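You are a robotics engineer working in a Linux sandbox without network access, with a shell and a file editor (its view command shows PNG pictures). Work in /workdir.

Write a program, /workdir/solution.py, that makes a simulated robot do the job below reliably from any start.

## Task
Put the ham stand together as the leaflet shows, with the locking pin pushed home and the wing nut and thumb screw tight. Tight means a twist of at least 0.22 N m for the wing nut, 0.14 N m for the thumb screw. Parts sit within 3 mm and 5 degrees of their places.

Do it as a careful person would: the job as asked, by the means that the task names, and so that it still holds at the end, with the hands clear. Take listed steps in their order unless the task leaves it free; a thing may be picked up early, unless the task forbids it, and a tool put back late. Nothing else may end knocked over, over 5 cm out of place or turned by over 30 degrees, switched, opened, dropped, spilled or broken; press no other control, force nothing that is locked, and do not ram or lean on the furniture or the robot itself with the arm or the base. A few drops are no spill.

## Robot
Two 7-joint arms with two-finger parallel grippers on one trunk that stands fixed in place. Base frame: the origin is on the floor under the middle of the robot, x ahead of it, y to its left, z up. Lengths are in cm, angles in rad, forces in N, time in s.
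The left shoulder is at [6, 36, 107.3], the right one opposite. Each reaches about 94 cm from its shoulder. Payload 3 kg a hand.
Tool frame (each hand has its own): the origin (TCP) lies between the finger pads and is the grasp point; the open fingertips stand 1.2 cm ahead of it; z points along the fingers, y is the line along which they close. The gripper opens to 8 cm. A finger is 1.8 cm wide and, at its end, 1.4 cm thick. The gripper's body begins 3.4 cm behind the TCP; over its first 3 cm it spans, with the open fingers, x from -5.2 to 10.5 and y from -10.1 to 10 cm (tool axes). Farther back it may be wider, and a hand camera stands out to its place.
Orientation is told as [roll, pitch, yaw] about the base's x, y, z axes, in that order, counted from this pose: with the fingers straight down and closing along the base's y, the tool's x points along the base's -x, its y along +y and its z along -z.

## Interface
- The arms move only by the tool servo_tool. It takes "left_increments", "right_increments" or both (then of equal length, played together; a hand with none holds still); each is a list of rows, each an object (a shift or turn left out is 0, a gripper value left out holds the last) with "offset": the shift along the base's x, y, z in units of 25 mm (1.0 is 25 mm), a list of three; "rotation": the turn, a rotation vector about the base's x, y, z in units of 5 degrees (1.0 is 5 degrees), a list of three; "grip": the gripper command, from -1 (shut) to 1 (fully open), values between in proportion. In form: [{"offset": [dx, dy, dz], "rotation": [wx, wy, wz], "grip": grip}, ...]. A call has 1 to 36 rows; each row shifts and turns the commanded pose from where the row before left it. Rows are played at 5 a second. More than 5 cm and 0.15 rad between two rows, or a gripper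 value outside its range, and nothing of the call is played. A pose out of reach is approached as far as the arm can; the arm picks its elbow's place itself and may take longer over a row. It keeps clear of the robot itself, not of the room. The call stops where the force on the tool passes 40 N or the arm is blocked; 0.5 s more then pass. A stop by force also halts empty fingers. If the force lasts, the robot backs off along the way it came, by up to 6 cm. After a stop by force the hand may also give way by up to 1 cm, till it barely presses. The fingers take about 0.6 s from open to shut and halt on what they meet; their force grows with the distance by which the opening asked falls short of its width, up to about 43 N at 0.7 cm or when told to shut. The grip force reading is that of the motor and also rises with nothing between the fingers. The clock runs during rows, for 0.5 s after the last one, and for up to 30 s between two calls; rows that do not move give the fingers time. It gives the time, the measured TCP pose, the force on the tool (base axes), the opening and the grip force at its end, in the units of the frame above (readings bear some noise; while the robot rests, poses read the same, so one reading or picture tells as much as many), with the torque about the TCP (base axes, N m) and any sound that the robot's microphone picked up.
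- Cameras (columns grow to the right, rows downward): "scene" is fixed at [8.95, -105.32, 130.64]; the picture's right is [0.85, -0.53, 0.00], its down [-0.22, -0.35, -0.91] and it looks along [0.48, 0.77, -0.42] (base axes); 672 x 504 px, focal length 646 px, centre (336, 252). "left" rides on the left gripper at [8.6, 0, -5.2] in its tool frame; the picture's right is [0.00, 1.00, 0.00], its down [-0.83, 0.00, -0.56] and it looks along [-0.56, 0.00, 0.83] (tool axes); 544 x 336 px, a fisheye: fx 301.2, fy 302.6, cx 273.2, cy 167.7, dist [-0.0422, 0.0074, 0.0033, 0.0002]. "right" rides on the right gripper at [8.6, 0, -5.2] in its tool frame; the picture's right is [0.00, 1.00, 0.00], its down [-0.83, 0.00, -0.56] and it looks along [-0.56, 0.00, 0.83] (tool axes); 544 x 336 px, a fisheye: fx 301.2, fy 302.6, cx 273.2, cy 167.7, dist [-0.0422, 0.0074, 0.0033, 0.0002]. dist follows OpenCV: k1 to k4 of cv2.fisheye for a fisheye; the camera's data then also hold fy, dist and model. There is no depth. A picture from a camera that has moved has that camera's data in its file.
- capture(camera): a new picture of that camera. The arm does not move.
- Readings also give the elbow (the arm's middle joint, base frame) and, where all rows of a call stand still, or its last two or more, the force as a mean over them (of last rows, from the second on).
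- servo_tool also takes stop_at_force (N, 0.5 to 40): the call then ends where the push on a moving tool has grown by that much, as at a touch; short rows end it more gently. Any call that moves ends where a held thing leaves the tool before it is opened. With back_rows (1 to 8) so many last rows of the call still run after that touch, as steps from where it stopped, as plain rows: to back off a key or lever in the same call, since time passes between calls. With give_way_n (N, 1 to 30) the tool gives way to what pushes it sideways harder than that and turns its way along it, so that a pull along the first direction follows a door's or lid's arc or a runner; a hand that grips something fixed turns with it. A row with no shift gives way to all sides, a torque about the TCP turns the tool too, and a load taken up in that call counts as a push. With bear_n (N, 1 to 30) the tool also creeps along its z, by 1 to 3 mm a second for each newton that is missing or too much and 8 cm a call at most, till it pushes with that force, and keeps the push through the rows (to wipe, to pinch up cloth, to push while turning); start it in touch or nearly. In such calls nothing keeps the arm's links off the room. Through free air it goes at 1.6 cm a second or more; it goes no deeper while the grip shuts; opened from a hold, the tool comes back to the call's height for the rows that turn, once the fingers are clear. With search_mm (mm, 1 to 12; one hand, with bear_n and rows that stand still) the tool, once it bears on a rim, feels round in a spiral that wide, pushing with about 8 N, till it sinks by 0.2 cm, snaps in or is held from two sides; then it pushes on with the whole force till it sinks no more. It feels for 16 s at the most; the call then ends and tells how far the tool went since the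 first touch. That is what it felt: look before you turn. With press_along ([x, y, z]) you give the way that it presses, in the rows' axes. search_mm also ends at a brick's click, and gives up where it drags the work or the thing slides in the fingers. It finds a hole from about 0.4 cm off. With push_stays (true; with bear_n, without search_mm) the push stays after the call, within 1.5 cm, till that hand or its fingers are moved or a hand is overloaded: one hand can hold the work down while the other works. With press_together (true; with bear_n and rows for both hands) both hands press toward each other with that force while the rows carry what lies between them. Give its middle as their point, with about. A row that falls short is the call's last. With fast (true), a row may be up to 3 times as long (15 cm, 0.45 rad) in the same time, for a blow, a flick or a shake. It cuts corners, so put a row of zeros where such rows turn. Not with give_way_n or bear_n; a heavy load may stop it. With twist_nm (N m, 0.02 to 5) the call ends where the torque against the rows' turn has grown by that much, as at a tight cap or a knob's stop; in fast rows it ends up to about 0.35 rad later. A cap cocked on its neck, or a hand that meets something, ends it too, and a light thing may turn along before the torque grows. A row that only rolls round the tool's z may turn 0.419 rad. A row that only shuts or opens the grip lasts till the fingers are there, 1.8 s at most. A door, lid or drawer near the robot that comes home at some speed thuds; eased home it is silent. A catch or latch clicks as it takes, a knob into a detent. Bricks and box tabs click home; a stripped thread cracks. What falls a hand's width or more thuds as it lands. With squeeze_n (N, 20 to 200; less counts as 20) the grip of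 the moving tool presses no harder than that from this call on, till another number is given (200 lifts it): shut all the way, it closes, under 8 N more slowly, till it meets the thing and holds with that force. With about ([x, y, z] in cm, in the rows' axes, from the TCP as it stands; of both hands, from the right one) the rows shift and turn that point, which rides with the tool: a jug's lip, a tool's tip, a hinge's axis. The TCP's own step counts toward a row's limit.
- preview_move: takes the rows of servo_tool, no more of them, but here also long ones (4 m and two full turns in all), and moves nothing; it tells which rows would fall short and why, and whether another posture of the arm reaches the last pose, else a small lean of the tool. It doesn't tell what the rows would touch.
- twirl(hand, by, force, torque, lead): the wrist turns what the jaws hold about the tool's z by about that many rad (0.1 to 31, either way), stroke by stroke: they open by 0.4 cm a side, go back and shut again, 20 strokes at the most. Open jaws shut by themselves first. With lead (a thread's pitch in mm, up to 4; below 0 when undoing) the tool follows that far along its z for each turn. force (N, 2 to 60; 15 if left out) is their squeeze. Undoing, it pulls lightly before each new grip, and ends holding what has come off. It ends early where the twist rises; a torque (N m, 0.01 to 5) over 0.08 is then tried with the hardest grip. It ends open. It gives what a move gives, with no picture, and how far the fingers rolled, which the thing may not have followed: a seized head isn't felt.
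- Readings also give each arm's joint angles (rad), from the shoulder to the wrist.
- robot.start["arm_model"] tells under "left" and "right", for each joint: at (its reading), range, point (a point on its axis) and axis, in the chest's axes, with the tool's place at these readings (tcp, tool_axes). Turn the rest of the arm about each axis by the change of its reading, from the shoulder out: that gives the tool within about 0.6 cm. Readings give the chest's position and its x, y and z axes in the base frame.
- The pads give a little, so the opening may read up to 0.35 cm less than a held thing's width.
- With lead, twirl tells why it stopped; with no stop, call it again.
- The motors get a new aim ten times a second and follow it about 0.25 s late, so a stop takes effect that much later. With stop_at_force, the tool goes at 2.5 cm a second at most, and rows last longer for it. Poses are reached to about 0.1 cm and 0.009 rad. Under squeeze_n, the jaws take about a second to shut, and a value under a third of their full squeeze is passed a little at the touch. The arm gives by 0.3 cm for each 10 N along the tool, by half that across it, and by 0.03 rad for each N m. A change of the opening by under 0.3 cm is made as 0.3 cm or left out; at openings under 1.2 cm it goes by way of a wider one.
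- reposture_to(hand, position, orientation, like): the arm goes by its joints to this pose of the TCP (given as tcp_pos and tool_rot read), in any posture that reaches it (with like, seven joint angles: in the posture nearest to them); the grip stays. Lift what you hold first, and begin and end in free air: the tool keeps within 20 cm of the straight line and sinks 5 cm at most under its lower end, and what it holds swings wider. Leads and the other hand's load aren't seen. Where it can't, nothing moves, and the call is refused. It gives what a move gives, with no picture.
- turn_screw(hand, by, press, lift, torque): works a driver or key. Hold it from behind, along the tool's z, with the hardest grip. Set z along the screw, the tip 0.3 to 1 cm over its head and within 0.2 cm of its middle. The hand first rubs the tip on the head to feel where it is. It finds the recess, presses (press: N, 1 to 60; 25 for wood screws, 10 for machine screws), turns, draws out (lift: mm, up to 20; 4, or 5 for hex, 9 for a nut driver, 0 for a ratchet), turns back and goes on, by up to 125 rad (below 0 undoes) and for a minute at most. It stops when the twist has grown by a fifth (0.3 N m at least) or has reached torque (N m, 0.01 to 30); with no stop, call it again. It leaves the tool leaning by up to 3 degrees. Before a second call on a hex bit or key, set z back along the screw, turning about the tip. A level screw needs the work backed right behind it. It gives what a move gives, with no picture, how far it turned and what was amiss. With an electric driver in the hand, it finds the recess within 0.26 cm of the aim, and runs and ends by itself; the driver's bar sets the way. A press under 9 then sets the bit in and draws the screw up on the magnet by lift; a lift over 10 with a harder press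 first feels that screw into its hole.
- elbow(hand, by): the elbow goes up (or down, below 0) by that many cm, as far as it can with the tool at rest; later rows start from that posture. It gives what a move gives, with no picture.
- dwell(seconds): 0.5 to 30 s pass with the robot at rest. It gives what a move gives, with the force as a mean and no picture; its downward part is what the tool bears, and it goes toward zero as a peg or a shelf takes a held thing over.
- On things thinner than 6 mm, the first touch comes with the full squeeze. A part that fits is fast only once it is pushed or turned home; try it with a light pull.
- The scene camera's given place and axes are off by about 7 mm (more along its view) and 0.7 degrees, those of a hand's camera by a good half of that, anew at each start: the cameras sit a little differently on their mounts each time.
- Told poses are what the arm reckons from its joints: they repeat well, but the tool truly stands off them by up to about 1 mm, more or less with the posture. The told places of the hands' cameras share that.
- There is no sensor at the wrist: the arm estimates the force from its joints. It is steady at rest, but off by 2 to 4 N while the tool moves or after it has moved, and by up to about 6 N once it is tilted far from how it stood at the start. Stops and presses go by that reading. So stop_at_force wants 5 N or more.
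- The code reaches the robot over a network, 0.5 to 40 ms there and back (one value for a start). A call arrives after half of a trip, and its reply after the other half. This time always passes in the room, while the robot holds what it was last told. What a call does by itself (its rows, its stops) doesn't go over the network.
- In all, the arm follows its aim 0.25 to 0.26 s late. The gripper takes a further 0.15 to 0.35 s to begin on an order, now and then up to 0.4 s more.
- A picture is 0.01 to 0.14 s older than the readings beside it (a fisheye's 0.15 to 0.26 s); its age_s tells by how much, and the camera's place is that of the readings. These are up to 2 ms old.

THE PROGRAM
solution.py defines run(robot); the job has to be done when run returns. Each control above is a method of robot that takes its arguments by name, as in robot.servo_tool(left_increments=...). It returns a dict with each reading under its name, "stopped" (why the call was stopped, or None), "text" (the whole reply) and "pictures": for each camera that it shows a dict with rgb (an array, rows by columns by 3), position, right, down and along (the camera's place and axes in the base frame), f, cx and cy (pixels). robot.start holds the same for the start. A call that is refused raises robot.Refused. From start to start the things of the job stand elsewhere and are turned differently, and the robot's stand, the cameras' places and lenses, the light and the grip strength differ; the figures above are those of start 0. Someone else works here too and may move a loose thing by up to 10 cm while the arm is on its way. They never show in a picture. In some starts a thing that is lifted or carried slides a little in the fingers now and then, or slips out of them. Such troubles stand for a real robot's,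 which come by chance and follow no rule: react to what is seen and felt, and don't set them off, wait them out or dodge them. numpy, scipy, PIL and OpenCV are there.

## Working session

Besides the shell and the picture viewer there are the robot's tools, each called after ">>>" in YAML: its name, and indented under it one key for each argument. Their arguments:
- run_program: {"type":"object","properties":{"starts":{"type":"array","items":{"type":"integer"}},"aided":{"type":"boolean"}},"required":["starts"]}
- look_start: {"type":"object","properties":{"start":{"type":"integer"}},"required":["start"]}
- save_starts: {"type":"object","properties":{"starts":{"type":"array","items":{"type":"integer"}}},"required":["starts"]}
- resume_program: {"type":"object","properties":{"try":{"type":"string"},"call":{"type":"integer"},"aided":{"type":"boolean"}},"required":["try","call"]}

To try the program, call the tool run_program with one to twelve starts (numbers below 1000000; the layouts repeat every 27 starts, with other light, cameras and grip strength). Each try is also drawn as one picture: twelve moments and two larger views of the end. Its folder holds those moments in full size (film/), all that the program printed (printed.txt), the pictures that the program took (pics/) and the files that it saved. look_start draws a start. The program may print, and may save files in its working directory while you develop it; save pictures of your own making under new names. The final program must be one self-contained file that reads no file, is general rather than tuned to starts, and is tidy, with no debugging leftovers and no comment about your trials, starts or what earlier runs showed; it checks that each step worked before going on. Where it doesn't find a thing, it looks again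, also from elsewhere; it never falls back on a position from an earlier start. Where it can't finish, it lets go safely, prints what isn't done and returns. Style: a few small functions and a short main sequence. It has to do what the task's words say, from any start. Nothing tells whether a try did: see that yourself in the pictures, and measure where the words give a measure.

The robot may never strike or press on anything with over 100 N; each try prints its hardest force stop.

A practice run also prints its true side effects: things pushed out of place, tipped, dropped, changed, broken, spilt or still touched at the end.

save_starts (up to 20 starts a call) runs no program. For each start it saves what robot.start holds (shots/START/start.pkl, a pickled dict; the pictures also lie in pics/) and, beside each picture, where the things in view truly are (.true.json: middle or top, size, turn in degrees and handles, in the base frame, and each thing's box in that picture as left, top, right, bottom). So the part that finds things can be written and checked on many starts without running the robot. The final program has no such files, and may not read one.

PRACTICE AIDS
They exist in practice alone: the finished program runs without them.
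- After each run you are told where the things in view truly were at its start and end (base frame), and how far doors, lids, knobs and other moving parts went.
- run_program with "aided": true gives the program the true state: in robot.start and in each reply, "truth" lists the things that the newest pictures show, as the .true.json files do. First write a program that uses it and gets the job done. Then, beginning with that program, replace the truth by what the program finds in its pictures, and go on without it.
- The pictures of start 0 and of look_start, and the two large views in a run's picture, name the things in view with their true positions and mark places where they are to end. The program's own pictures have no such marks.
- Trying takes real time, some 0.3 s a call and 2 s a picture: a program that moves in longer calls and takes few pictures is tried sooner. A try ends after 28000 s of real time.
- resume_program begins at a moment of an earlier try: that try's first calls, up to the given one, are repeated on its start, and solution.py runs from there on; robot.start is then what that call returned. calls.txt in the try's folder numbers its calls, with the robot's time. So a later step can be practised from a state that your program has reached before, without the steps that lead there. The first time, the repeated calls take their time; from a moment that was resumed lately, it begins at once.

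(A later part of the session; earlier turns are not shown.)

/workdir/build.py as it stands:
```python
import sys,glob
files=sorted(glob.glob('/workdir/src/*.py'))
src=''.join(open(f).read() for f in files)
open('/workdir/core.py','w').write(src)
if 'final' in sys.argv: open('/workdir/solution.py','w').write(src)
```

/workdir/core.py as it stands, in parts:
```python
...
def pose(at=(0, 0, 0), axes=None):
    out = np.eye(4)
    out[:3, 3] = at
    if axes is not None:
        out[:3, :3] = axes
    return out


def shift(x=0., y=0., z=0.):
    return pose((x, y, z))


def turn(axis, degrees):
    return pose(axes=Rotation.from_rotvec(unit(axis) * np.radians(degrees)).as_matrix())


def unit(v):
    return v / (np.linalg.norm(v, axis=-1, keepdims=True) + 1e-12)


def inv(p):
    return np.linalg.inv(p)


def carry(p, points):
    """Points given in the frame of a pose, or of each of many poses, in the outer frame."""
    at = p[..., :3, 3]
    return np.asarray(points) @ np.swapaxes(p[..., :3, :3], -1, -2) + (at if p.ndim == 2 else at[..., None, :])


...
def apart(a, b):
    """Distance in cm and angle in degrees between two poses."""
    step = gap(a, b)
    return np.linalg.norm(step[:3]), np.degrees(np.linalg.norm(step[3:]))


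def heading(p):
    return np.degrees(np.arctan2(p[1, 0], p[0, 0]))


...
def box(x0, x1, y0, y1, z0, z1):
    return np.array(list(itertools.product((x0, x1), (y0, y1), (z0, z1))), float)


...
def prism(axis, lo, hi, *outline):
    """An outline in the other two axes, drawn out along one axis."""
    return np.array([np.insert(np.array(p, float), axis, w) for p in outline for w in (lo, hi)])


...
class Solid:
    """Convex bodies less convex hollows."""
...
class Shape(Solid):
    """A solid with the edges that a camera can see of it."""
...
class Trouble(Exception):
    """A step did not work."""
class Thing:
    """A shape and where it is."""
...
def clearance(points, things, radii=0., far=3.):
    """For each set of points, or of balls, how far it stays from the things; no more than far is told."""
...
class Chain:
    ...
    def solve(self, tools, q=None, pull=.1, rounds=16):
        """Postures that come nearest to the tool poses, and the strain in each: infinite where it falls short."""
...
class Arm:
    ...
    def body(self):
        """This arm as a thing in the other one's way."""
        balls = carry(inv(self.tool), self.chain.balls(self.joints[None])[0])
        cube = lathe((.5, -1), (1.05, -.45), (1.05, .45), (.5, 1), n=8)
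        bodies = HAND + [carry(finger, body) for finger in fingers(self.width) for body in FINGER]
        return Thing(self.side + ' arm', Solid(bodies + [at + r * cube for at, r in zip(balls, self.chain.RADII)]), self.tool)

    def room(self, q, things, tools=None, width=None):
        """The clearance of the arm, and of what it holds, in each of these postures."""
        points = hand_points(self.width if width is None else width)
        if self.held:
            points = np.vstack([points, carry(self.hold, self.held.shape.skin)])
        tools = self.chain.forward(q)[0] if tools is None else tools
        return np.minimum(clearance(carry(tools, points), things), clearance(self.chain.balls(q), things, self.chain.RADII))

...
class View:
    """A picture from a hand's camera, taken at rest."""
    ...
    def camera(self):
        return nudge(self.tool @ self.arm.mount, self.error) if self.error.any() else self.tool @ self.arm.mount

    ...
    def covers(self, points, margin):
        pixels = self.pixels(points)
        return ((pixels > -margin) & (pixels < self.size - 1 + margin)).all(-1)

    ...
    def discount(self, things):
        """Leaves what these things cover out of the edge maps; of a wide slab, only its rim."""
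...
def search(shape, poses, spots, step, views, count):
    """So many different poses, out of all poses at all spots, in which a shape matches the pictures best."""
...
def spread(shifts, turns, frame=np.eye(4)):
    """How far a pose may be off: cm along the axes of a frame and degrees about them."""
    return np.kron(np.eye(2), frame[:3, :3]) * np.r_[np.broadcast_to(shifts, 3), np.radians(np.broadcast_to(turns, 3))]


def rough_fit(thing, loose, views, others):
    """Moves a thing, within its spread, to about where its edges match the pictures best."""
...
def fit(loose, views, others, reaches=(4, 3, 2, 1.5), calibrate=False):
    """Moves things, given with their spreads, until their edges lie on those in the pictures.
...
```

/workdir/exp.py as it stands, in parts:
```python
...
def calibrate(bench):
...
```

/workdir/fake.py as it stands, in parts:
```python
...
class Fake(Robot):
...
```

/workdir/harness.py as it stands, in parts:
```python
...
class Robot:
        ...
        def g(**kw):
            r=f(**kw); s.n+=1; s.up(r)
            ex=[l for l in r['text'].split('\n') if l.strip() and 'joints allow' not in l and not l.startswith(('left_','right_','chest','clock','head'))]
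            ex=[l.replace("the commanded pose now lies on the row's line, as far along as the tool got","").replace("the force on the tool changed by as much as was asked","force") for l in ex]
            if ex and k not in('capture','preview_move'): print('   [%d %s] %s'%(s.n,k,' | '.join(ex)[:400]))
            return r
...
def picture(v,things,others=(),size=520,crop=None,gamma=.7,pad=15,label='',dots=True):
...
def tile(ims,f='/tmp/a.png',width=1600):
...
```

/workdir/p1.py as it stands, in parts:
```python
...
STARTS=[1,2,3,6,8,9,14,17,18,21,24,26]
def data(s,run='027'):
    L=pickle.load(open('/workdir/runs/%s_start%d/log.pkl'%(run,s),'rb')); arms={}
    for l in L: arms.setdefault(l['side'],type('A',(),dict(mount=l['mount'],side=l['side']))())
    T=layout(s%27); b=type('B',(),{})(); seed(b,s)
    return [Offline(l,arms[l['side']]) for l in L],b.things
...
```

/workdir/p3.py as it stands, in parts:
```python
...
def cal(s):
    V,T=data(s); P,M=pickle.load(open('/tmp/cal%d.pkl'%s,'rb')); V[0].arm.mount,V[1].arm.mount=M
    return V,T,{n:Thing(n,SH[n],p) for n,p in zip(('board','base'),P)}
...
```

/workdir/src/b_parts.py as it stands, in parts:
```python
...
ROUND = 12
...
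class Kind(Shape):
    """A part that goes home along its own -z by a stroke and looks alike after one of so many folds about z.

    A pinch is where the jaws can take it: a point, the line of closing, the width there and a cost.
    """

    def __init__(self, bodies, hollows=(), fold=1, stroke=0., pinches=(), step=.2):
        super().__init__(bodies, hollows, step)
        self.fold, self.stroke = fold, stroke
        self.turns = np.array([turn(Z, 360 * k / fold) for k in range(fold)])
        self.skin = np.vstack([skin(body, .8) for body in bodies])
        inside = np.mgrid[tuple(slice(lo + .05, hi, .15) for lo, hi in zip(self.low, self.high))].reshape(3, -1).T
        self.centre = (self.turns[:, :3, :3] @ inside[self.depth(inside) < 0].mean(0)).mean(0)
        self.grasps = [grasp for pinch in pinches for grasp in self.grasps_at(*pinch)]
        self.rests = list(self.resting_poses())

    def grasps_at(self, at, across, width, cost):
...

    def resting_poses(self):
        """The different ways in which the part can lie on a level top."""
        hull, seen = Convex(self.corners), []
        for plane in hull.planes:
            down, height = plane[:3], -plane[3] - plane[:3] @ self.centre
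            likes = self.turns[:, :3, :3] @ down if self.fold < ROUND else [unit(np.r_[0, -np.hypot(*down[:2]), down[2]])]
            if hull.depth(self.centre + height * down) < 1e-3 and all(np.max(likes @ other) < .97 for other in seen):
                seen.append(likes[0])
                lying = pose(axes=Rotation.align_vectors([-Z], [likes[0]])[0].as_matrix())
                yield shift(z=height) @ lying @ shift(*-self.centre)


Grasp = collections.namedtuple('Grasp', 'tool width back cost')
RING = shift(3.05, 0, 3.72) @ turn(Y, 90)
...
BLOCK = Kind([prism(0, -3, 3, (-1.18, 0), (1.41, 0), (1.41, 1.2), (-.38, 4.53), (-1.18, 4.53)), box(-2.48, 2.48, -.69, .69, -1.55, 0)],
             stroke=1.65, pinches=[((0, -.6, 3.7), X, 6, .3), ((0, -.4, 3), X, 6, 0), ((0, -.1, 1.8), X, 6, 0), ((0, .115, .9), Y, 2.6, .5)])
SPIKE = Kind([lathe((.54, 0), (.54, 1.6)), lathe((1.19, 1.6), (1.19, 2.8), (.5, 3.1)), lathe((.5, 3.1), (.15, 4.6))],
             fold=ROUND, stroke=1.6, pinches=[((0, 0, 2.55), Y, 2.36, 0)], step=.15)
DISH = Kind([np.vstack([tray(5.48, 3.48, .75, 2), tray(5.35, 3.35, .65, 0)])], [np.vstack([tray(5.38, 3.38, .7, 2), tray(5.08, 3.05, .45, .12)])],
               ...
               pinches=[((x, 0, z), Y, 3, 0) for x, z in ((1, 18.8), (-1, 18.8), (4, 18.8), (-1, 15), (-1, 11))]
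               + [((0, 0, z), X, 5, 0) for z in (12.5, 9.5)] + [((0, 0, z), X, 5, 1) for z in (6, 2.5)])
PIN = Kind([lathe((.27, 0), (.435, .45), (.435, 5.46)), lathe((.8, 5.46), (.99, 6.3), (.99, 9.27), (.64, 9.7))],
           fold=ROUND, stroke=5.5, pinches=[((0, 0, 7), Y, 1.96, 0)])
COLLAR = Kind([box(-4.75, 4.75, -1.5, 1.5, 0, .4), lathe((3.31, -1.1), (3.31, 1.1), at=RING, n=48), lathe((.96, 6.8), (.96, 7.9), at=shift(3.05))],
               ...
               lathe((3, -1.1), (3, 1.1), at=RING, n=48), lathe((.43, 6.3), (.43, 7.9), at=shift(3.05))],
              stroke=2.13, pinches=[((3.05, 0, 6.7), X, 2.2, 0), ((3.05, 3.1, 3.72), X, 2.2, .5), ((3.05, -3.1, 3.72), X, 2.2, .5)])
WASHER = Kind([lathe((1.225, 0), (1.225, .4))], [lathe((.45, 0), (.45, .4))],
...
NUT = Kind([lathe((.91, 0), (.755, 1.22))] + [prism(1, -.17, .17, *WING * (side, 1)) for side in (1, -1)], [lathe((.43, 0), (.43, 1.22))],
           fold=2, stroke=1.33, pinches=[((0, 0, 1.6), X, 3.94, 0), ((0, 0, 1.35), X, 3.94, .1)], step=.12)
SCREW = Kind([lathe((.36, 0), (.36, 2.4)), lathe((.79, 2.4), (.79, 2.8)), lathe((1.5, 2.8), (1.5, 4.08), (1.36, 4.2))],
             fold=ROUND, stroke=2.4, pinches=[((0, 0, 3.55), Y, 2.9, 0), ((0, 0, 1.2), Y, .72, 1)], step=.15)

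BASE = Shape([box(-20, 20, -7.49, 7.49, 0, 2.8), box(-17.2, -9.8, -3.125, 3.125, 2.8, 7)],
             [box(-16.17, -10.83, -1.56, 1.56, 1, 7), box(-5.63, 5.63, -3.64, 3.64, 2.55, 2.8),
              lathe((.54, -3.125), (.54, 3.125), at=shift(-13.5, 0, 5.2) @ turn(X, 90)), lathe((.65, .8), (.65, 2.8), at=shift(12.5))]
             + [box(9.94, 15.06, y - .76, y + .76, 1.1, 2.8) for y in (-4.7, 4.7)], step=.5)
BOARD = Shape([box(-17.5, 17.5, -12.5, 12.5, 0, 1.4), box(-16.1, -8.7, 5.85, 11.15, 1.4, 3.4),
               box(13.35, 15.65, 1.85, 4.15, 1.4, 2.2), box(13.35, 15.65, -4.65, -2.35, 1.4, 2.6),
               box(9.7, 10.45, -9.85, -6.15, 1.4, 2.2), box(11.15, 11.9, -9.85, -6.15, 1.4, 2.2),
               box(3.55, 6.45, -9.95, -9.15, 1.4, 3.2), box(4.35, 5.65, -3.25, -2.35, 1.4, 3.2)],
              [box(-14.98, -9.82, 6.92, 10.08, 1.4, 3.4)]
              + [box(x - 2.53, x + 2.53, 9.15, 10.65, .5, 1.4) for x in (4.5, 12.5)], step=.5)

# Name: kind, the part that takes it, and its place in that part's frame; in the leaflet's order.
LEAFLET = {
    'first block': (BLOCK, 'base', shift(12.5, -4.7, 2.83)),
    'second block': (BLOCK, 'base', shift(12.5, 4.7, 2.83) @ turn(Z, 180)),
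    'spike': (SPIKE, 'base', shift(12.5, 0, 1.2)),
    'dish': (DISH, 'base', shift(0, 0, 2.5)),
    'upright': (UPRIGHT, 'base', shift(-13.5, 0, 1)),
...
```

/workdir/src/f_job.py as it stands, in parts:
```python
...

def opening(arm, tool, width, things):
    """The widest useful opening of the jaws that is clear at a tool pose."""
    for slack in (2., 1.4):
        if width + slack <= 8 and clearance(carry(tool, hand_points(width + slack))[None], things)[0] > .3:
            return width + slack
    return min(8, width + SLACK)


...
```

View /tmp/a.png

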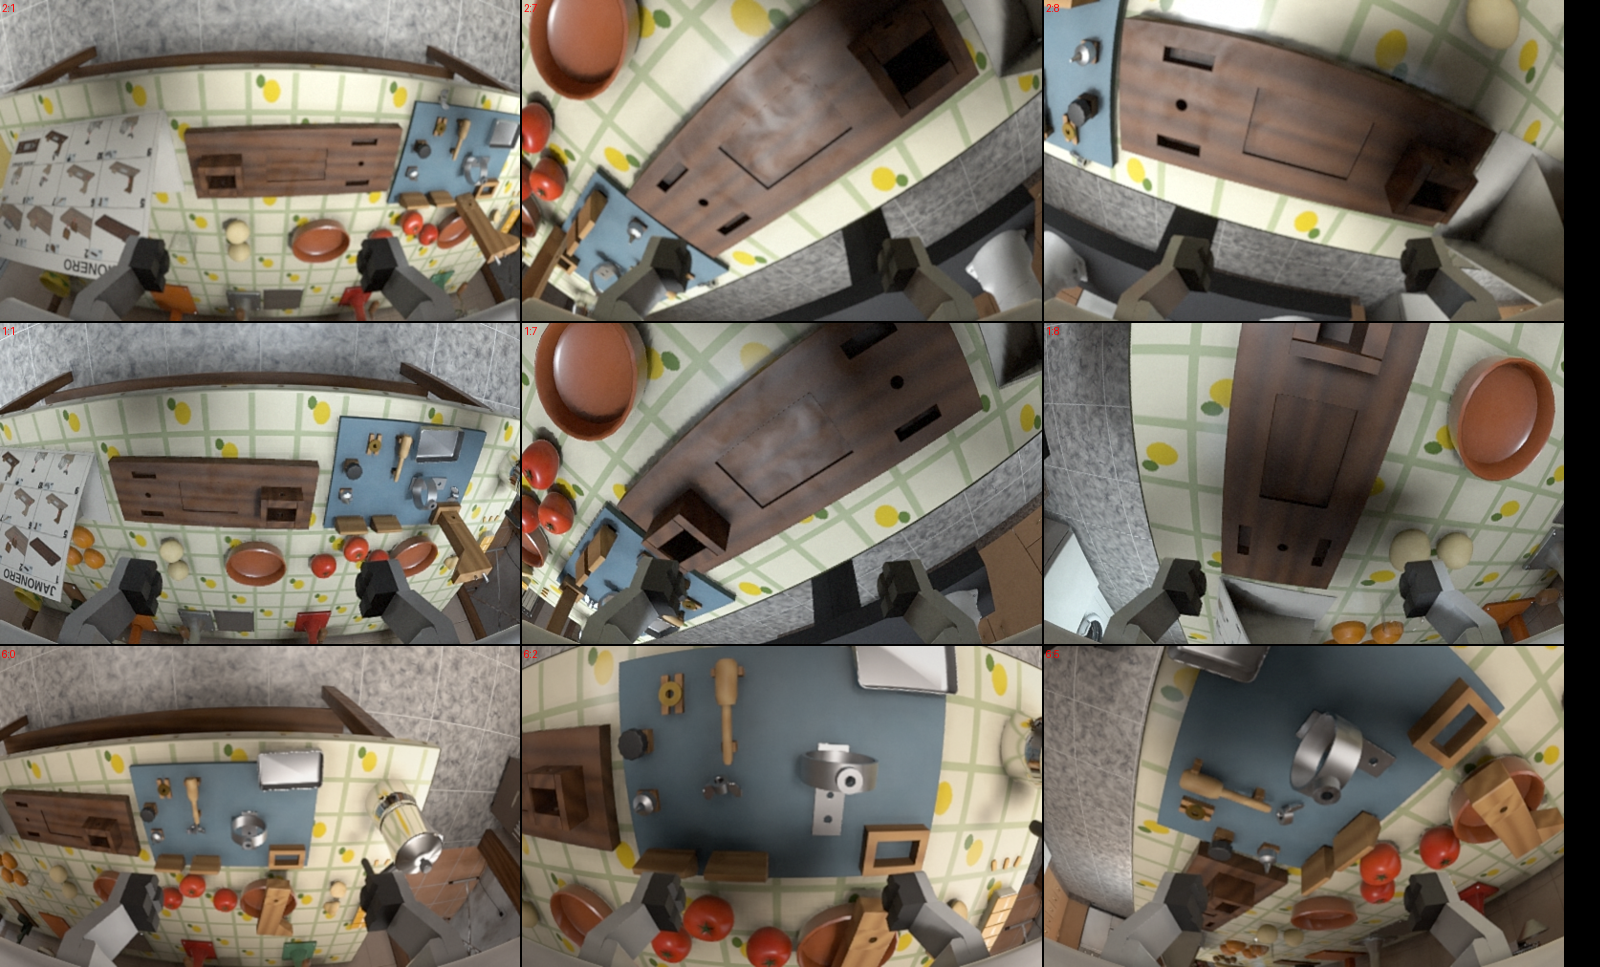

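```bash
cd /workdir; cp -r src /tmp/src_ctx4; python - <<'E'
s=open('src/b_parts.py').read()
a=s.index('    def resting_poses(self):'); b=s.index("Grasp = collections")
s=s[:a]+'''    def lowered(self, at):
        """The part so turned, on a level top, with its middle over the origin."""
        return shift(*-carry(at, self.middle)[:2], -carry(at, self.corners)[:, 2].min()) @ at

    def headings(self, rests, degrees):
        """The rests, turned in steps to every heading that looks different."""
        poses = []
        for rest in rests:
            arc = 360 / self.fold if abs(rest[2, 2]) > .99 else 360
            count = 1 if arc == 360 / ROUND else int(np.ceil(arc / degrees))
            poses += [turn(Z, yaw) @ rest for yaw in np.arange(count) * arc / count]
        return poses


'''+s[b:]
s=s.replace("def __init__(self, bodies, hollows=(), fold=1, stroke=0., pinches=(), step=.2):","def __init__(self, bodies, hollows=(), fold=1, stroke=0., pinches=(), rests=((X, 0),), step=.2):")
a=s.index("        inside = np.mgrid"); b=s.index("        self.grasps = [")
s=s[:a]+s[b:]
s=s.replace("""        self.rests = list(self.resting_poses())
""","""        self.rests = self.leans = [self.lowered(turn(*rest)) for rest in rests]
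        if self.radius < 3 and len(rests) > 1:
            self.leans = [self.lowered(turn(X, tilt) @ turn(Z, spin)) for tilt in range(0, 181, 20)
                          for spin in range(0, 360 // fold if tilt % 180 else 1, 30)]
""")
s=s.replace("""    A pinch is where the jaws can take it: a point, the line of closing, the width there and a cost.
""","""    A pinch is where the jaws can take it: a point, the line of closing, the width there and a cost.
    A rest is a turn after which it lies still on a level top; a small part may also lean in any way.
""")
s=s.replace("((0, .115, .9), Y, 2.6, .5)])","((0, .115, .9), Y, 2.6, .5)],\n             rests=[(X, 90), (X, -118.2), (Y, 90), (Y, -90), (X, 7.5)])")
s=s.replace("pinches=[((0, 0, 2.55), Y, 2.36, 0)], step=.15)","pinches=[((0, 0, 2.55), Y, 2.36, 0)], rests=[(X, 0), (X, 68)], step=.15)")
s=s.replace("for z in (6, 2.5)])","for z in (6, 2.5)],\n               rests=[(X, 0), (X, 90), (X, -90), (Y, -90)])")
s=s.replace("pinches=[((0, 0, 7), Y, 1.96, 0)])","pinches=[((0, 0, 7), Y, 1.96, 0)], rests=[(X, 90)])")
s=s.replace("((3.05, -3.1, 3.72), X, 2.2, .5)])","((3.05, -3.1, 3.72), X, 2.2, .5)],\n              rests=[(X, 0), (X, 56.4), (X, -56.4), (Y, -132), (Y, 95)])")
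s=s.replace("((0, 0, 1.35), X, 3.94, .1)], step=.12)","((0, 0, 1.35), X, 3.94, .1)], rests=[(X, 118.9), (X, 0)], step=.12)")
s=s.replace("((0, 0, 1.2), Y, .72, 1)], step=.15)","((0, 0, 1.2), Y, .72, 1)], rests=[(X, 68.3), (X, 180)], step=.15)")
s=s.replace("""
# Name: kind, the part""","""
# Where the board's holders keep their parts.
HOLDERS = {
    'first block': shift(12.5, 9.8, 2.1), 'second block': shift(4.5, 9.8, 2.1), 'spike': shift(14.5, 3, .6),
    'upright': shift(-12.4, 8.5, 1.35), 'pin': shift(5, -1.05, 3.2) @ turn(X, 90), 'washer': shift(10.8, -8, 2.2),
    'thumb screw': shift(14.5, -3.5, .4),
}

# Name: kind, the part""")
open('src/b_parts.py','w').write(s)
s=open('src/f_job.py').read()
open('src/g_steps.py','w').write("\n\n# ---------------------------------------------------------------- carrying\n\nSQUEEZE = 40\n\n\n"+s[s.index('def opening('):])
E
rm src/f_job.py; cat > src/f_bench.py <<'E'


# ---------------------------------------------------------------- the bench

TABLE = 80.
DOWN = turn(Y, 180)
SEEN = .3


def on_top(cm=.3, degrees=3.):
    return spread((cm, cm, .03), (.1, .1, degrees))


def in_hand(arm, loose=1.):
    return spread((.15 * loose, .03, .1 * loose), (.5, 3 * loose, 1), arm.tool)


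class Bench:
    """The two arms and all that is known to stand before them."""

    def __init__(self, robot):
        self.arms = [Arm(robot, side) for side in ('left', 'right')]
        self.things, self.done, self.missing = {}, [], list(LEAFLET)

    def other(self, arm):
        return self.arms[arm is self.arms[0]]

    def fences(self, part=None):
        """The table, and the room to keep out of: behind and beside the work, and where a missing part may be."""
        board, back = self.things['board'].pose, 14.7
        end = carry(inv(board), self.things['base'].pose[:3, 3])[0] + 21.5
        if part:
            back = max(back, carry(inv(board) @ part.pose, part.shape.corners)[:, 1].max() + 1.5)
        bodies = [box(-80, 120, -45, 80, -30, 0), box(-60, 100, back, 80, 0, 6.6), box(-60, 100, 40, 80, 0, 50),
                  box(-60, -24, -12, 80, 0, 21), prism(0, end, 120, (-13, 0), (1, 26.7), (80, 26.7), (80, 0))]
        if self.missing:
            bodies.append(box(-24, 22, -16, 20, 0, 1.4 + max(LEAFLET[name][0].high[2] for name in self.missing)))
        return [Thing('fence', Solid([body]), board) for body in bodies]

    def obstacles(self, arm=None, part=None):
        """All that is in an arm's way, but for the part it works on."""
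        things = [thing for thing in self.things.values() if thing is not part and not (arm and thing is arm.held)]
        return things + self.fences(part or arm and arm.held) + ([self.other(arm).body()] if arm else [])

    def travel(self, arm, to):
        arm.travel(to, self.obstacles(arm))

    def park(self, arm):
        rest = shift(40, -45 * arm.chain.mirror, 114) @ DOWN
        if apart(arm.tool, rest)[0] > 2:
            self.travel(arm, rest)

    def measure(self, loose, views, **options):
        """Fits things to pictures and tells how well each agrees; what a hand holds is known anew by that."""
        others = list(self.things.values())
        for thing in loose:
            rough_fit(thing, loose[thing], views, others)
        scores = fit(loose, views, others, **options)
        for arm in self.arms:
            if arm.held in loose:
                arm.hold = inv(arm.tool) @ arm.held.pose
        return scores

    def look(self, arm, point, distance, unlike=()):
        """Takes a picture of a point from a free place, unlike the places of some earlier pictures."""
        self.park(self.other(arm))
        turns = [turn(Z, yaw) @ turn(Y, -pitch) @ DOWN for yaw in range(0, 360, 20) for pitch in (-30, -15, 0, 15, 30)]
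        aims = [np.array((0, -.1, 1)) * distance * k for k in (1, 1.2, 1.4)]
        tools = np.array([shift(*point - carry(at @ arm.mount, aim)) @ at for at in turns for aim in aims])
        eyes, things = (tools @ arm.mount)[:, :3, 3], self.obstacles(arm)
        q, costs = arm.chain.solve(tools)
        costs += .3 * abs(q - arm.joints).sum(1) + 3 * (1 - unit(eyes - point)[:, 2]) + 4 * np.linalg.norm(eyes - point, axis=1) / distance
        for view in unlike:
            costs += 2 * np.exp(-(np.array([apart(view.tool, at)[1] for at in tools]) / 50) ** 2)
            costs += 2 * np.exp(-(np.linalg.norm(eyes - view.camera[:3, 3], axis=1) / (.4 * distance)) ** 2)
        costs[arm.room(q, things, tools) < 2.5] = np.inf
        for k in np.argsort(costs)[:np.isfinite(costs).sum()]:
            sight = np.linspace(point + 4 * unit(eyes[k] - point), eyes[k], 30)
            if clearance(sight[None], self.things.values())[0] > .5:
                arm.travel(tools[k], things)
                return View(arm)
        raise Trouble('the %s arm finds no place to look from' % arm.side)

    def looks(self, point, distances, arm=None):
        """Pictures of a point from different sides."""
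        views = []
        for distance in distances:
            views.append(self.look(arm or self.arms[int(point[1] < 0)], point, distance, views))
        return views


# ---------------------------------------------------------------- finding things

def grid(centre, reach, step):
    """Spots on the table round a point."""
    spots = np.mgrid[-reach:reach:step, -reach:reach:step, :1].reshape(3, -1).T + (step / 2, step / 2, 0)
    return spots[np.linalg.norm(spots, axis=1) < reach] + (*centre[:2], TABLE)


def resting_spots(bench, centre, reach, step):
    """Where a part may rest near a point: on the table, on the board or the base, or on the crockery behind them."""
    spots, tops = grid(centre, reach, step), [bench.things['board'], bench.things['base']]
    outside = [(abs(carry(inv(top.pose), spots)[:, :2]) - top.shape.high[:2]).max(1) for top in tops]
    back = carry(inv(tops[0].pose), spots)[:, 1]
    levels = [(0, (np.min(outside, 0) > -1.5) & (back > -16.5)), (1.4, outside[0] < 1.5), (2.8, outside[1] < 1.5), (3.7, back > 18)]
    return np.vstack([spots[where] + height * Z for height, where in levels])


def guesses(bench, thing, poses, spots, step, views):
    """Poses of a thing that the pictures speak for, each after its score; the best comes first."""
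    others, found = [other for other in bench.things.values() if other is not thing], []
    for view in views:
        view.discount(others)
    for thing.pose in search(thing.shape, poses, spots, step, views, 6):
        score, = bench.measure({thing: spread(.7 * step, np.degrees(step / thing.shape.radius))}, views)
        if clearance(carry(thing.pose, thing.shape.corners)[None], others)[0] > -.5:
            found.append((score, thing.pose))
    for view in views:
        view.discount([])
    return sorted(found, key=lambda guess: -guess[0])


def find_tops(bench):
    """Finds the board and the base from afar, then from near by, and fits the cameras' mounts to them."""
    table = Thing('table', Solid([box(45, 150, -100, 100, 0, TABLE + 24)]), np.eye(4))
    for arm in bench.arms:
        arm.travel(shift(44, -24 * arm.chain.mirror, TABLE + 40) @ DOWN, bench.obstacles(arm) if bench.things else [table, bench.other(arm).body()])
    views, tops = [View(arm) for arm in bench.arms], [Thing('board', BOARD, None), Thing('base', BASE, None)]
    for top in tops:
        bench.things.pop(top.name, None)
    for top in tops:
        found = guesses(Bench.__new__(Bench), top, [turn(Z, yaw) for yaw in range(0, 360, 3)], grid((70, 0), 40, 1.2), 1.2, views)
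    return views
E
echo
```

```text
(no output)
```

```bash
cd /workdir; python - <<'E'
s=open('src/f_bench.py').read()
s=s[:s.index('def find_tops')]+'''def calibrate(bench, views):
    """Fits the cameras' mounts along with all that has been found."""
    loose = {thing: spread(.1, 1) if thing.name in LEAFLET else on_top(.5, 2) for thing in bench.things.values()}
    return fit(loose, views, list(loose), (14, 10, 7, 5, 3, 2, 1.5, 1.5)[4 * (len(loose) > 2):], calibrate=True)


def find_tops(bench, old):
    """Finds the board and the base, first from afar, and tells the pictures that it took."""
    table = Thing('table', Solid([box(48, 150, -100, 100, 0, TABLE + 24)]), np.eye(4))
    aside = 3 * np.sin(2 * next(bench.rounds))
    for arm in bench.arms:
        arm.travel(shift(44, aside - 24 * arm.chain.mirror, TABLE + 40) @ DOWN, [table, bench.other(arm).body(), *old.values()])
    views, found = [View(arm) for arm in bench.arms], {}
    for name, shape, yaws in (('board', BOARD, range(-135, -44, 3)), ('base', BASE, range(0, 360, 3))):
        top = Thing(name, shape, None)
        best = guesses(bench, top, [turn(Z, yaw) for yaw in yaws], grid((70, 0), 42, 1.2), 1.2, views)
        if not best or best[0][0] < .2:
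            raise Trouble('the %s is not in sight' % name)
        top.pose = shift(*best[0][1][:2, 3], TABLE) @ turn(Z, heading(best[0][1]))
        found[name] = top
    bench.things.update(found)
    for name in bench.done:
        bench.things[name] = Thing(name, old[name].shape, found['base'].pose @ inv(old['base'].pose) @ old[name].pose)
    for arm, top in zip(bench.arms, found.values()):
        views += bench.looks(top.middle, (27,) * 4, arm)
    if calibrate(bench, views)[:2].min() < SEEN:
        raise Trouble('the board and the base are not clear in the pictures')
    return views


def confirm(bench, part, poses, views):
    """Whether the pictures show a part in one of some likely poses."""
    for part.pose in poses:
        if bench.measure({part: spread((.15, .15, .05), 1.5)}, views)[0] > SEEN + .05:
            return True
    return False


def locate(bench, part, views):
    """Searches the pictures for a part, and looks closely wherever it may be."""
    kind, found, tried = part.shape, [], []
    step = min(1.2, kind.radius / 4.5)
    degrees = np.degrees(step / kind.radius)
    spots = resting_spots(bench, carry(bench.things['board'].pose, (8, 4, 0)), 35, step)
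    for rest in kind.rests:
        found += guesses(bench, part, kind.headings([rest], degrees), spots, step, views[:10])
        if found and max(score for score, _ in found) > .45:
            break
    for _, at in sorted(found, key=lambda guess: -guess[0]):
        middle = carry(at, kind.middle)
        if len(tried) < 6 and all(np.linalg.norm(middle - other) > 2 for other in tried):
            tried.append(middle)
            try:
                close = bench.looks(middle, (12 + 1.5 * kind.radius,) * 3)
            except Trouble:
                continue
            poses = kind.headings(kind.leans, 20 if kind.radius < 3 else degrees)
            best = guesses(bench, part, poses, resting_spots(bench, middle, 1 + kind.radius / 3, .8 * step), .8 * step, close)
            print(' locate', part.name, [round(g[0], 2) for g in sorted(found, key=lambda guess: -guess[0])[:4]], [round(g[0], 2) for g in best[:4]])
            if best and best[0][0] > SEEN + .05:
                part.pose = best[0][1]
                return close
    raise Trouble('the %s is not in sight' % part.name)


def take_stock(bench, doubted=None):
    """Finds everything anew; a doubted part is not expected where it was."""
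    old, bench.things = bench.things, {}
    bench.missing = sorted((name for name in LEAFLET if name not in bench.done), key=lambda name: -LEAFLET[name][0].high[2])
    views = find_tops(bench, old)
    board = bench.things['board'].pose
    for name in list(bench.missing):
        part, likely = Thing(name, LEAFLET[name][0], None), [board @ HOLDERS[name]] if name in HOLDERS else []
        if name in old and name != doubted:
            likely += [old[name].pose, board @ inv(old['board'].pose) @ old[name].pose]
        if confirm(bench, part, likely, views[2:]):
            bench.things[name] = part
            bench.missing.remove(name)
    while bench.missing:
        part = Thing(bench.missing[0], LEAFLET[bench.missing[0]][0], None)
        views += locate(bench, part, views)
        bench.things[bench.missing.pop(0)] = part
    views += bench.looks(bench.things['base'].middle, (17, 17), bench.arms[1])
    calibrate(bench, views)
'''
s=s.replace("self.things, self.done, self.missing = {}, [], list(LEAFLET)","self.things, self.done, self.missing, self.rounds = {}, [], [], itertools.count()")
open('src/f_bench.py','w').write(s)
E
python build.py; cat > p6.py <<'E'
"take_stock offline on the survey data set"
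from p1 import *
import fake,importlib,harness
core.fit=harness._fit
for s in map(int,sys.argv[1:]):
    V,T=data(s); robot=fake.Fake(s); bench=Bench(robot); t0=time.time()
    for v in V: v.arm=bench.arms[v.log['side']=='right']; v.arm.mount=v.log['mount']
    it=iter(V); core.View=lambda arm:next(it)
    def looks(point,d,arm=None):
        if len(d)==4: return [next(it) for _ in d]
        return [v for v in V[2:] if v.covers(point[None],-10)[0]][:4]
    bench.looks=looks
    try: take_stock(bench)
    except Trouble as e: print(e)
    print(s,'%.0fs'%(time.time()-t0),*['%s %.2f'%(n[:3],np.linalg.norm(t.middle-T[n].middle)) for n,t in bench.things.items() if n in T],flush=True)
E
(python p6.py 6 18 > /tmp/o1 2>&1 & python p6.py 2 14 24 > /tmp/o2 2>&1; wait); cat /tmp/o1 /tmp/o2
```

```text
 locate upright [np.float64(0.62), np.float64(0.27), np.float64(0.26), np.float64(0.25)] [np.float64(0.6), np.float64(0.5), np.float64(0.44), np.float64(0.38)]
 locate collar [np.float64(0.54), np.float64(0.38), np.float64(0.25), np.float64(0.23)] [np.float64(0.56), np.float64(0.32), np.float64(0.27), np.float64(0.17)]
 locate wing nut [np.float64(0.41), np.float64(0.26), np.float64(0.25), np.float64(0.24)] [np.float64(0.41), np.float64(0.41), np.float64(0.41), np.float64(0.39)]
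 locate dish [np.float64(0.54), np.float64(0.35), np.float64(0.32), np.float64(0.32)] [np.float64(0.55), np.float64(0.53), np.float64(0.41), np.float64(0.39)]
6 214s boa 0.05 bas 0.05 pin 0.13 spi 0.09 fir 0.09 sec 0.08 thu 0.09 was 0.05 upr 0.12 col 0.13 win 0.11 dis 0.11
 locate collar [np.float64(0.63), np.float64(0.45), np.float64(0.28), np.float64(0.28)] [np.float64(0.65), np.float64(0.4), np.float64(0.29), np.float64(0.19)]
 locate wing nut [np.float64(0.57), np.float64(0.35), np.float64(0.35), np.float64(0.33)] [np.float64(0.55), np.float64(0.55), np.float64(0.55), np.float64(0.31)]
 locate dish [np.float64(0.58), np.float64(0.49), np.float64(0.39), np.float64(0.36)] [np.float64(0.62), np.float64(0.62), np.float64(0.36), np.float64(0.29)]
18 132s boa 0.03 bas 0.05 upr 0.16 pin 0.03 spi 0.03 fir 0.06 sec 0.05 thu 0.04 was 0.04 col 0.11 win 0.06 dis 0.05
 locate upright [np.float64(0.62), np.float64(0.62), np.float64(0.52), np.float64(0.34)] [np.float64(0.59), np.float64(0.59), np.float64(0.55), np.float64(0.54)]
 locate collar [np.float64(0.55), np.float64(0.4), np.float64(0.27), np.float64(0.23)] [np.float64(0.58), np.float64(0.36), np.float64(0.22), np.float64(0.17)]
 locate wing nut [np.float64(0.51), np.float64(0.44), np.float64(0.3), np.float64(0.29)] [np.float64(0.54), np.float64(0.54), np.float64(0.47), np.float64(0.37)]
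 locate dish [np.float64(0.52), np.float64(0.52), np.float64(0.29), np.float64(0.27)] [np.float64(0.56), np.float64(0.56), np.float64(0.22)]
2 181s boa 0.04 bas 0.05 pin 0.08 spi 0.04 fir 0.06 sec 0.06 thu 0.02 was 0.07 upr 0.16 col 0.12 win 0.10 dis 0.14
 locate collar [np.float64(0.6), np.float64(0.6), np.float64(0.44), np.float64(0.29)] [np.float64(0.62), np.float64(0.38), np.float64(0.19), np.float64(0.16)]
 locate thumb screw [np.float64(0.53), np.float64(0.42), np.float64(0.38), np.float64(0.35)] [np.float64(0.56), np.float64(0.55), np.float64(0.55), np.float64(0.55)]
 locate wing nut [np.float64(0.56), np.float64(0.31), np.float64(0.3), np.float64(0.3)] [np.float64(0.55), np.float64(0.55), np.float64(0.55), np.float64(0.55)]
 locate dish [np.float64(0.57), np.float64(0.38), np.float64(0.33), np.float64(0.29)] [np.float64(0.59), np.float64(0.59), np.float64(0.58), np.float64(0.28)]
14 163s boa 0.02 bas 0.01 upr 0.12 pin 0.08 spi 0.06 fir 0.08 sec 0.08 was 0.04 col 0.12 thu 0.08 win 0.04 dis 0.12
 locate upright [np.float64(0.63), np.float64(0.63), np.float64(0.47), np.float64(0.24)] [np.float64(0.62), np.float64(0.22), np.float64(0.2), np.float64(0.18)]
 locate collar [np.float64(0.61), np.float64(0.41), np.float64(0.39), np.float64(0.3)] [np.float64(0.63), np.float64(0.37), np.float64(0.3), np.float64(0.22)]
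 locate spike [np.float64(0.6), np.float64(0.29), np.float64(0.15), np.float64(0.15)] [np.float64(0.6), np.float64(0.6), np.float64(0.6), np.float64(0.6)]
 locate wing nut [np.float64(0.63), np.float64(0.41), np.float64(0.41), np.float64(0.39)] [np.float64(0.66), np.float64(0.66), np.float64(0.66), np.float64(0.43)]
 locate dish [np.float64(0.57), np.float64(0.57), np.float64(0.47), np.float64(0.37)] [np.float64(0.58), np.float64(0.57), np.float64(0.35)]
24 127s boa 0.04 bas 0.06 pin 0.07 fir 0.11 sec 0.11 thu 0.06 was 0.02 upr 0.09 col 0.13 spi 0.06 win 0.04 dis 0.10
```

```bash
cd /workdir; cat > /tmp/x.py <<'E'
import sys; sys.path.insert(0,'/workdir')
from p3 import *
LEAF=Shape([prism(0,-21,21,(-9.65,0),(-9.55,0),(4.5,26.5),(4.4,26.5))],step=.6)
ims=[]
for s in STARTS:
    V,T,K=cal(s); b=K['base'].pose; c=search(LEAF,[turn(Z,a) for a in range(-104,-75,2)],grid(K['board'].pose[0,3]-10,K['board'].pose[0,3]+10,b[1,3]-50,b[1,3]-39,80,.7),.7,[V[1]]+V[6:],1)
    t=Thing('l',LEAF,c[0]); sc=fit({t:on_top(.5,2)},[V[1]]+V[6:],K.values()); P=inv(K['board'].pose)
    e=carry(P@t.pose,[(-21,-9.65,0),(-21,4.4,26.5)]); print(s,sc.round(2),round(heading(t.pose)),(e[:,0]-(P@b)[0,3]).round(1),e[:,1].round(1),'centre from board',(P@t.pose)[:2,3].round(1))
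    ims.append(picture(V[1],[t],[],390))
tile(ims)
E
python /tmp/x.py
```

```text
Traceback (most recent call last):
  File "/tmp/x.py", line 2, in <module>
    from p3 import *
  File "/workdir/p3.py", line 6, in <module>
    NUT.rests[1]=shift(*-carry(NUT.rests[1],NUT.centre)[:2],-carry(NUT.rests[1],NUT.corners)[:,2].min())@NUT.rests[1]
                                            ^^^^^^^^^^
AttributeError: 'Kind' object has no attribute 'centre'
```

View /tmp/a.png

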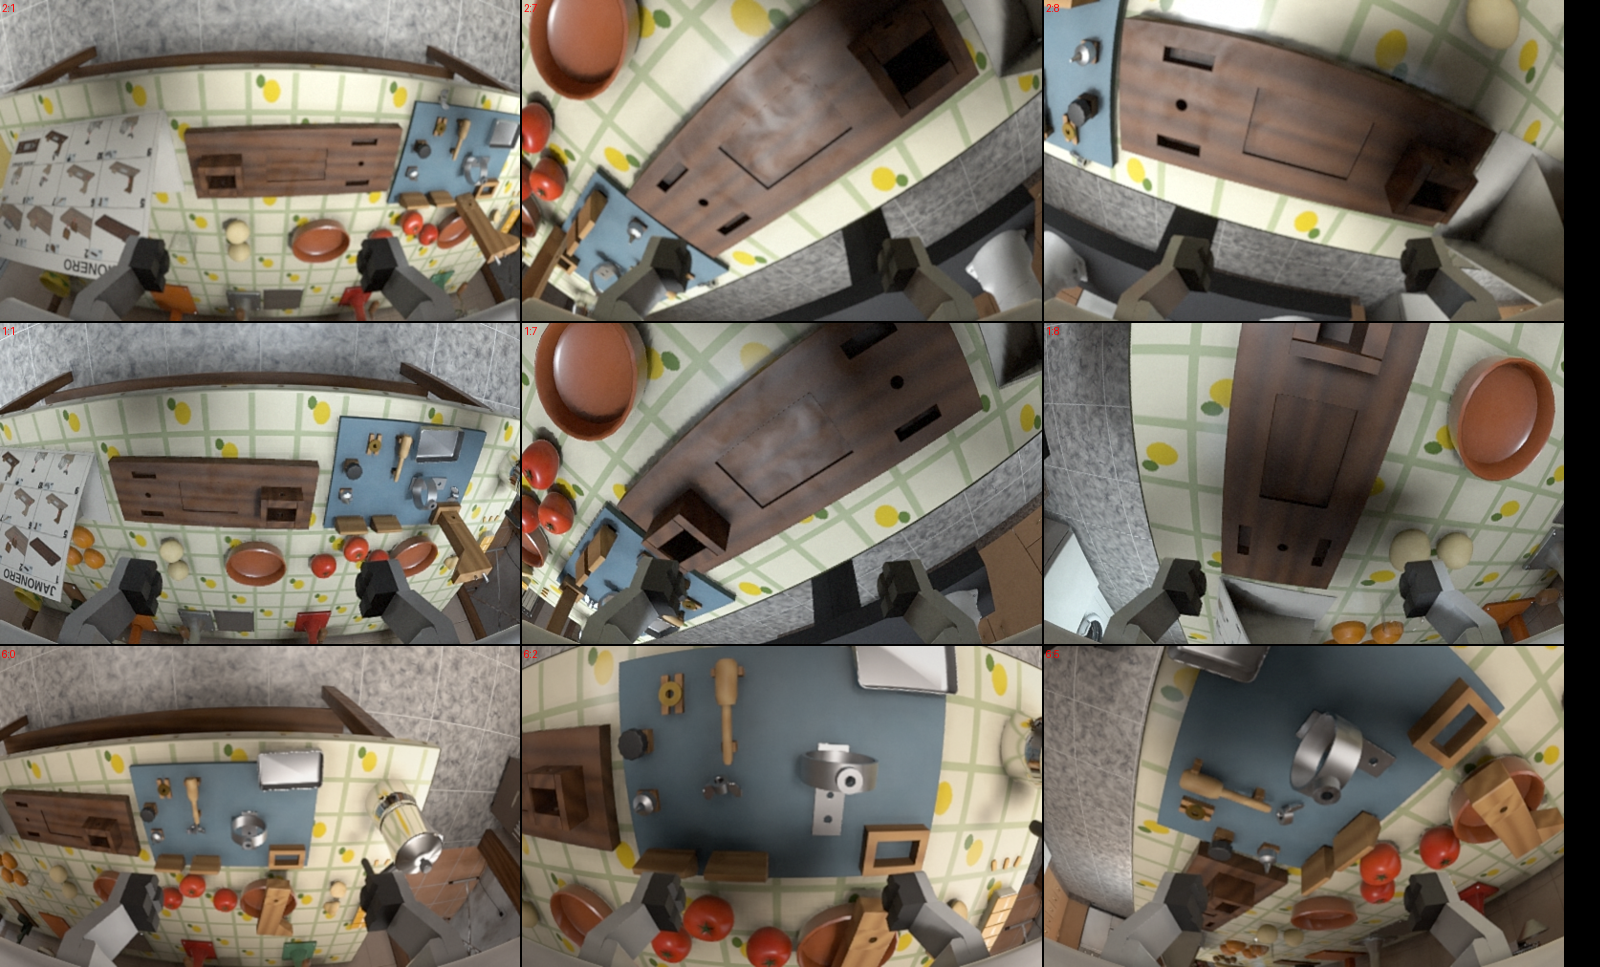

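```bash
cd /workdir; sed -i '/^NUT.rests/d' p3.py; python /tmp/x.py
```

```text
1 [0.54] -92 [24.3 24.8] [-5.7  8.4] centre from board [86.5  3.2]
2 [0.3] -84 [25.3 23.9] [-9.7  4.2] centre from board [85.   2.1]
3 [0.43] -95 [21.9 23.2] [-5.4  8.6] centre from board [83.3  2.4]
6 [0.44] -78 [26.4 23.6] [-12.9   0.9] centre from board [85.1  0.8]
8 [0.42] -91 [29.2 29.4] [-16.2  -2.1] centre from board [91.6 -6.7]
9 [0.48] -91 [23.5 23.8] [-10.5   3.6] centre from board [84.5 -1.4]
14 [0.49] -86 [25.9 24.9] [-10.2   3.9] centre from board [88.  1.]
17 [0.39] -88 [23.4 22.9] [-8.4  5.7] centre from board [85.  2.]
18 [0.46] -90 [23.5 23.4] [-10.7   3.4] centre from board [85.2 -1. ]
21 [0.44] -82 [28.9 27. ] [-11.    2.9] centre from board [88.5  1.5]
24 [0.29] -80 [26.6 24.2] [-12.6   1.2] centre from board [87.2  0.4]
26 [0.54] -91 [23.  23.3] [-9.7  4.3] centre from board [85.7 -0.5]
```

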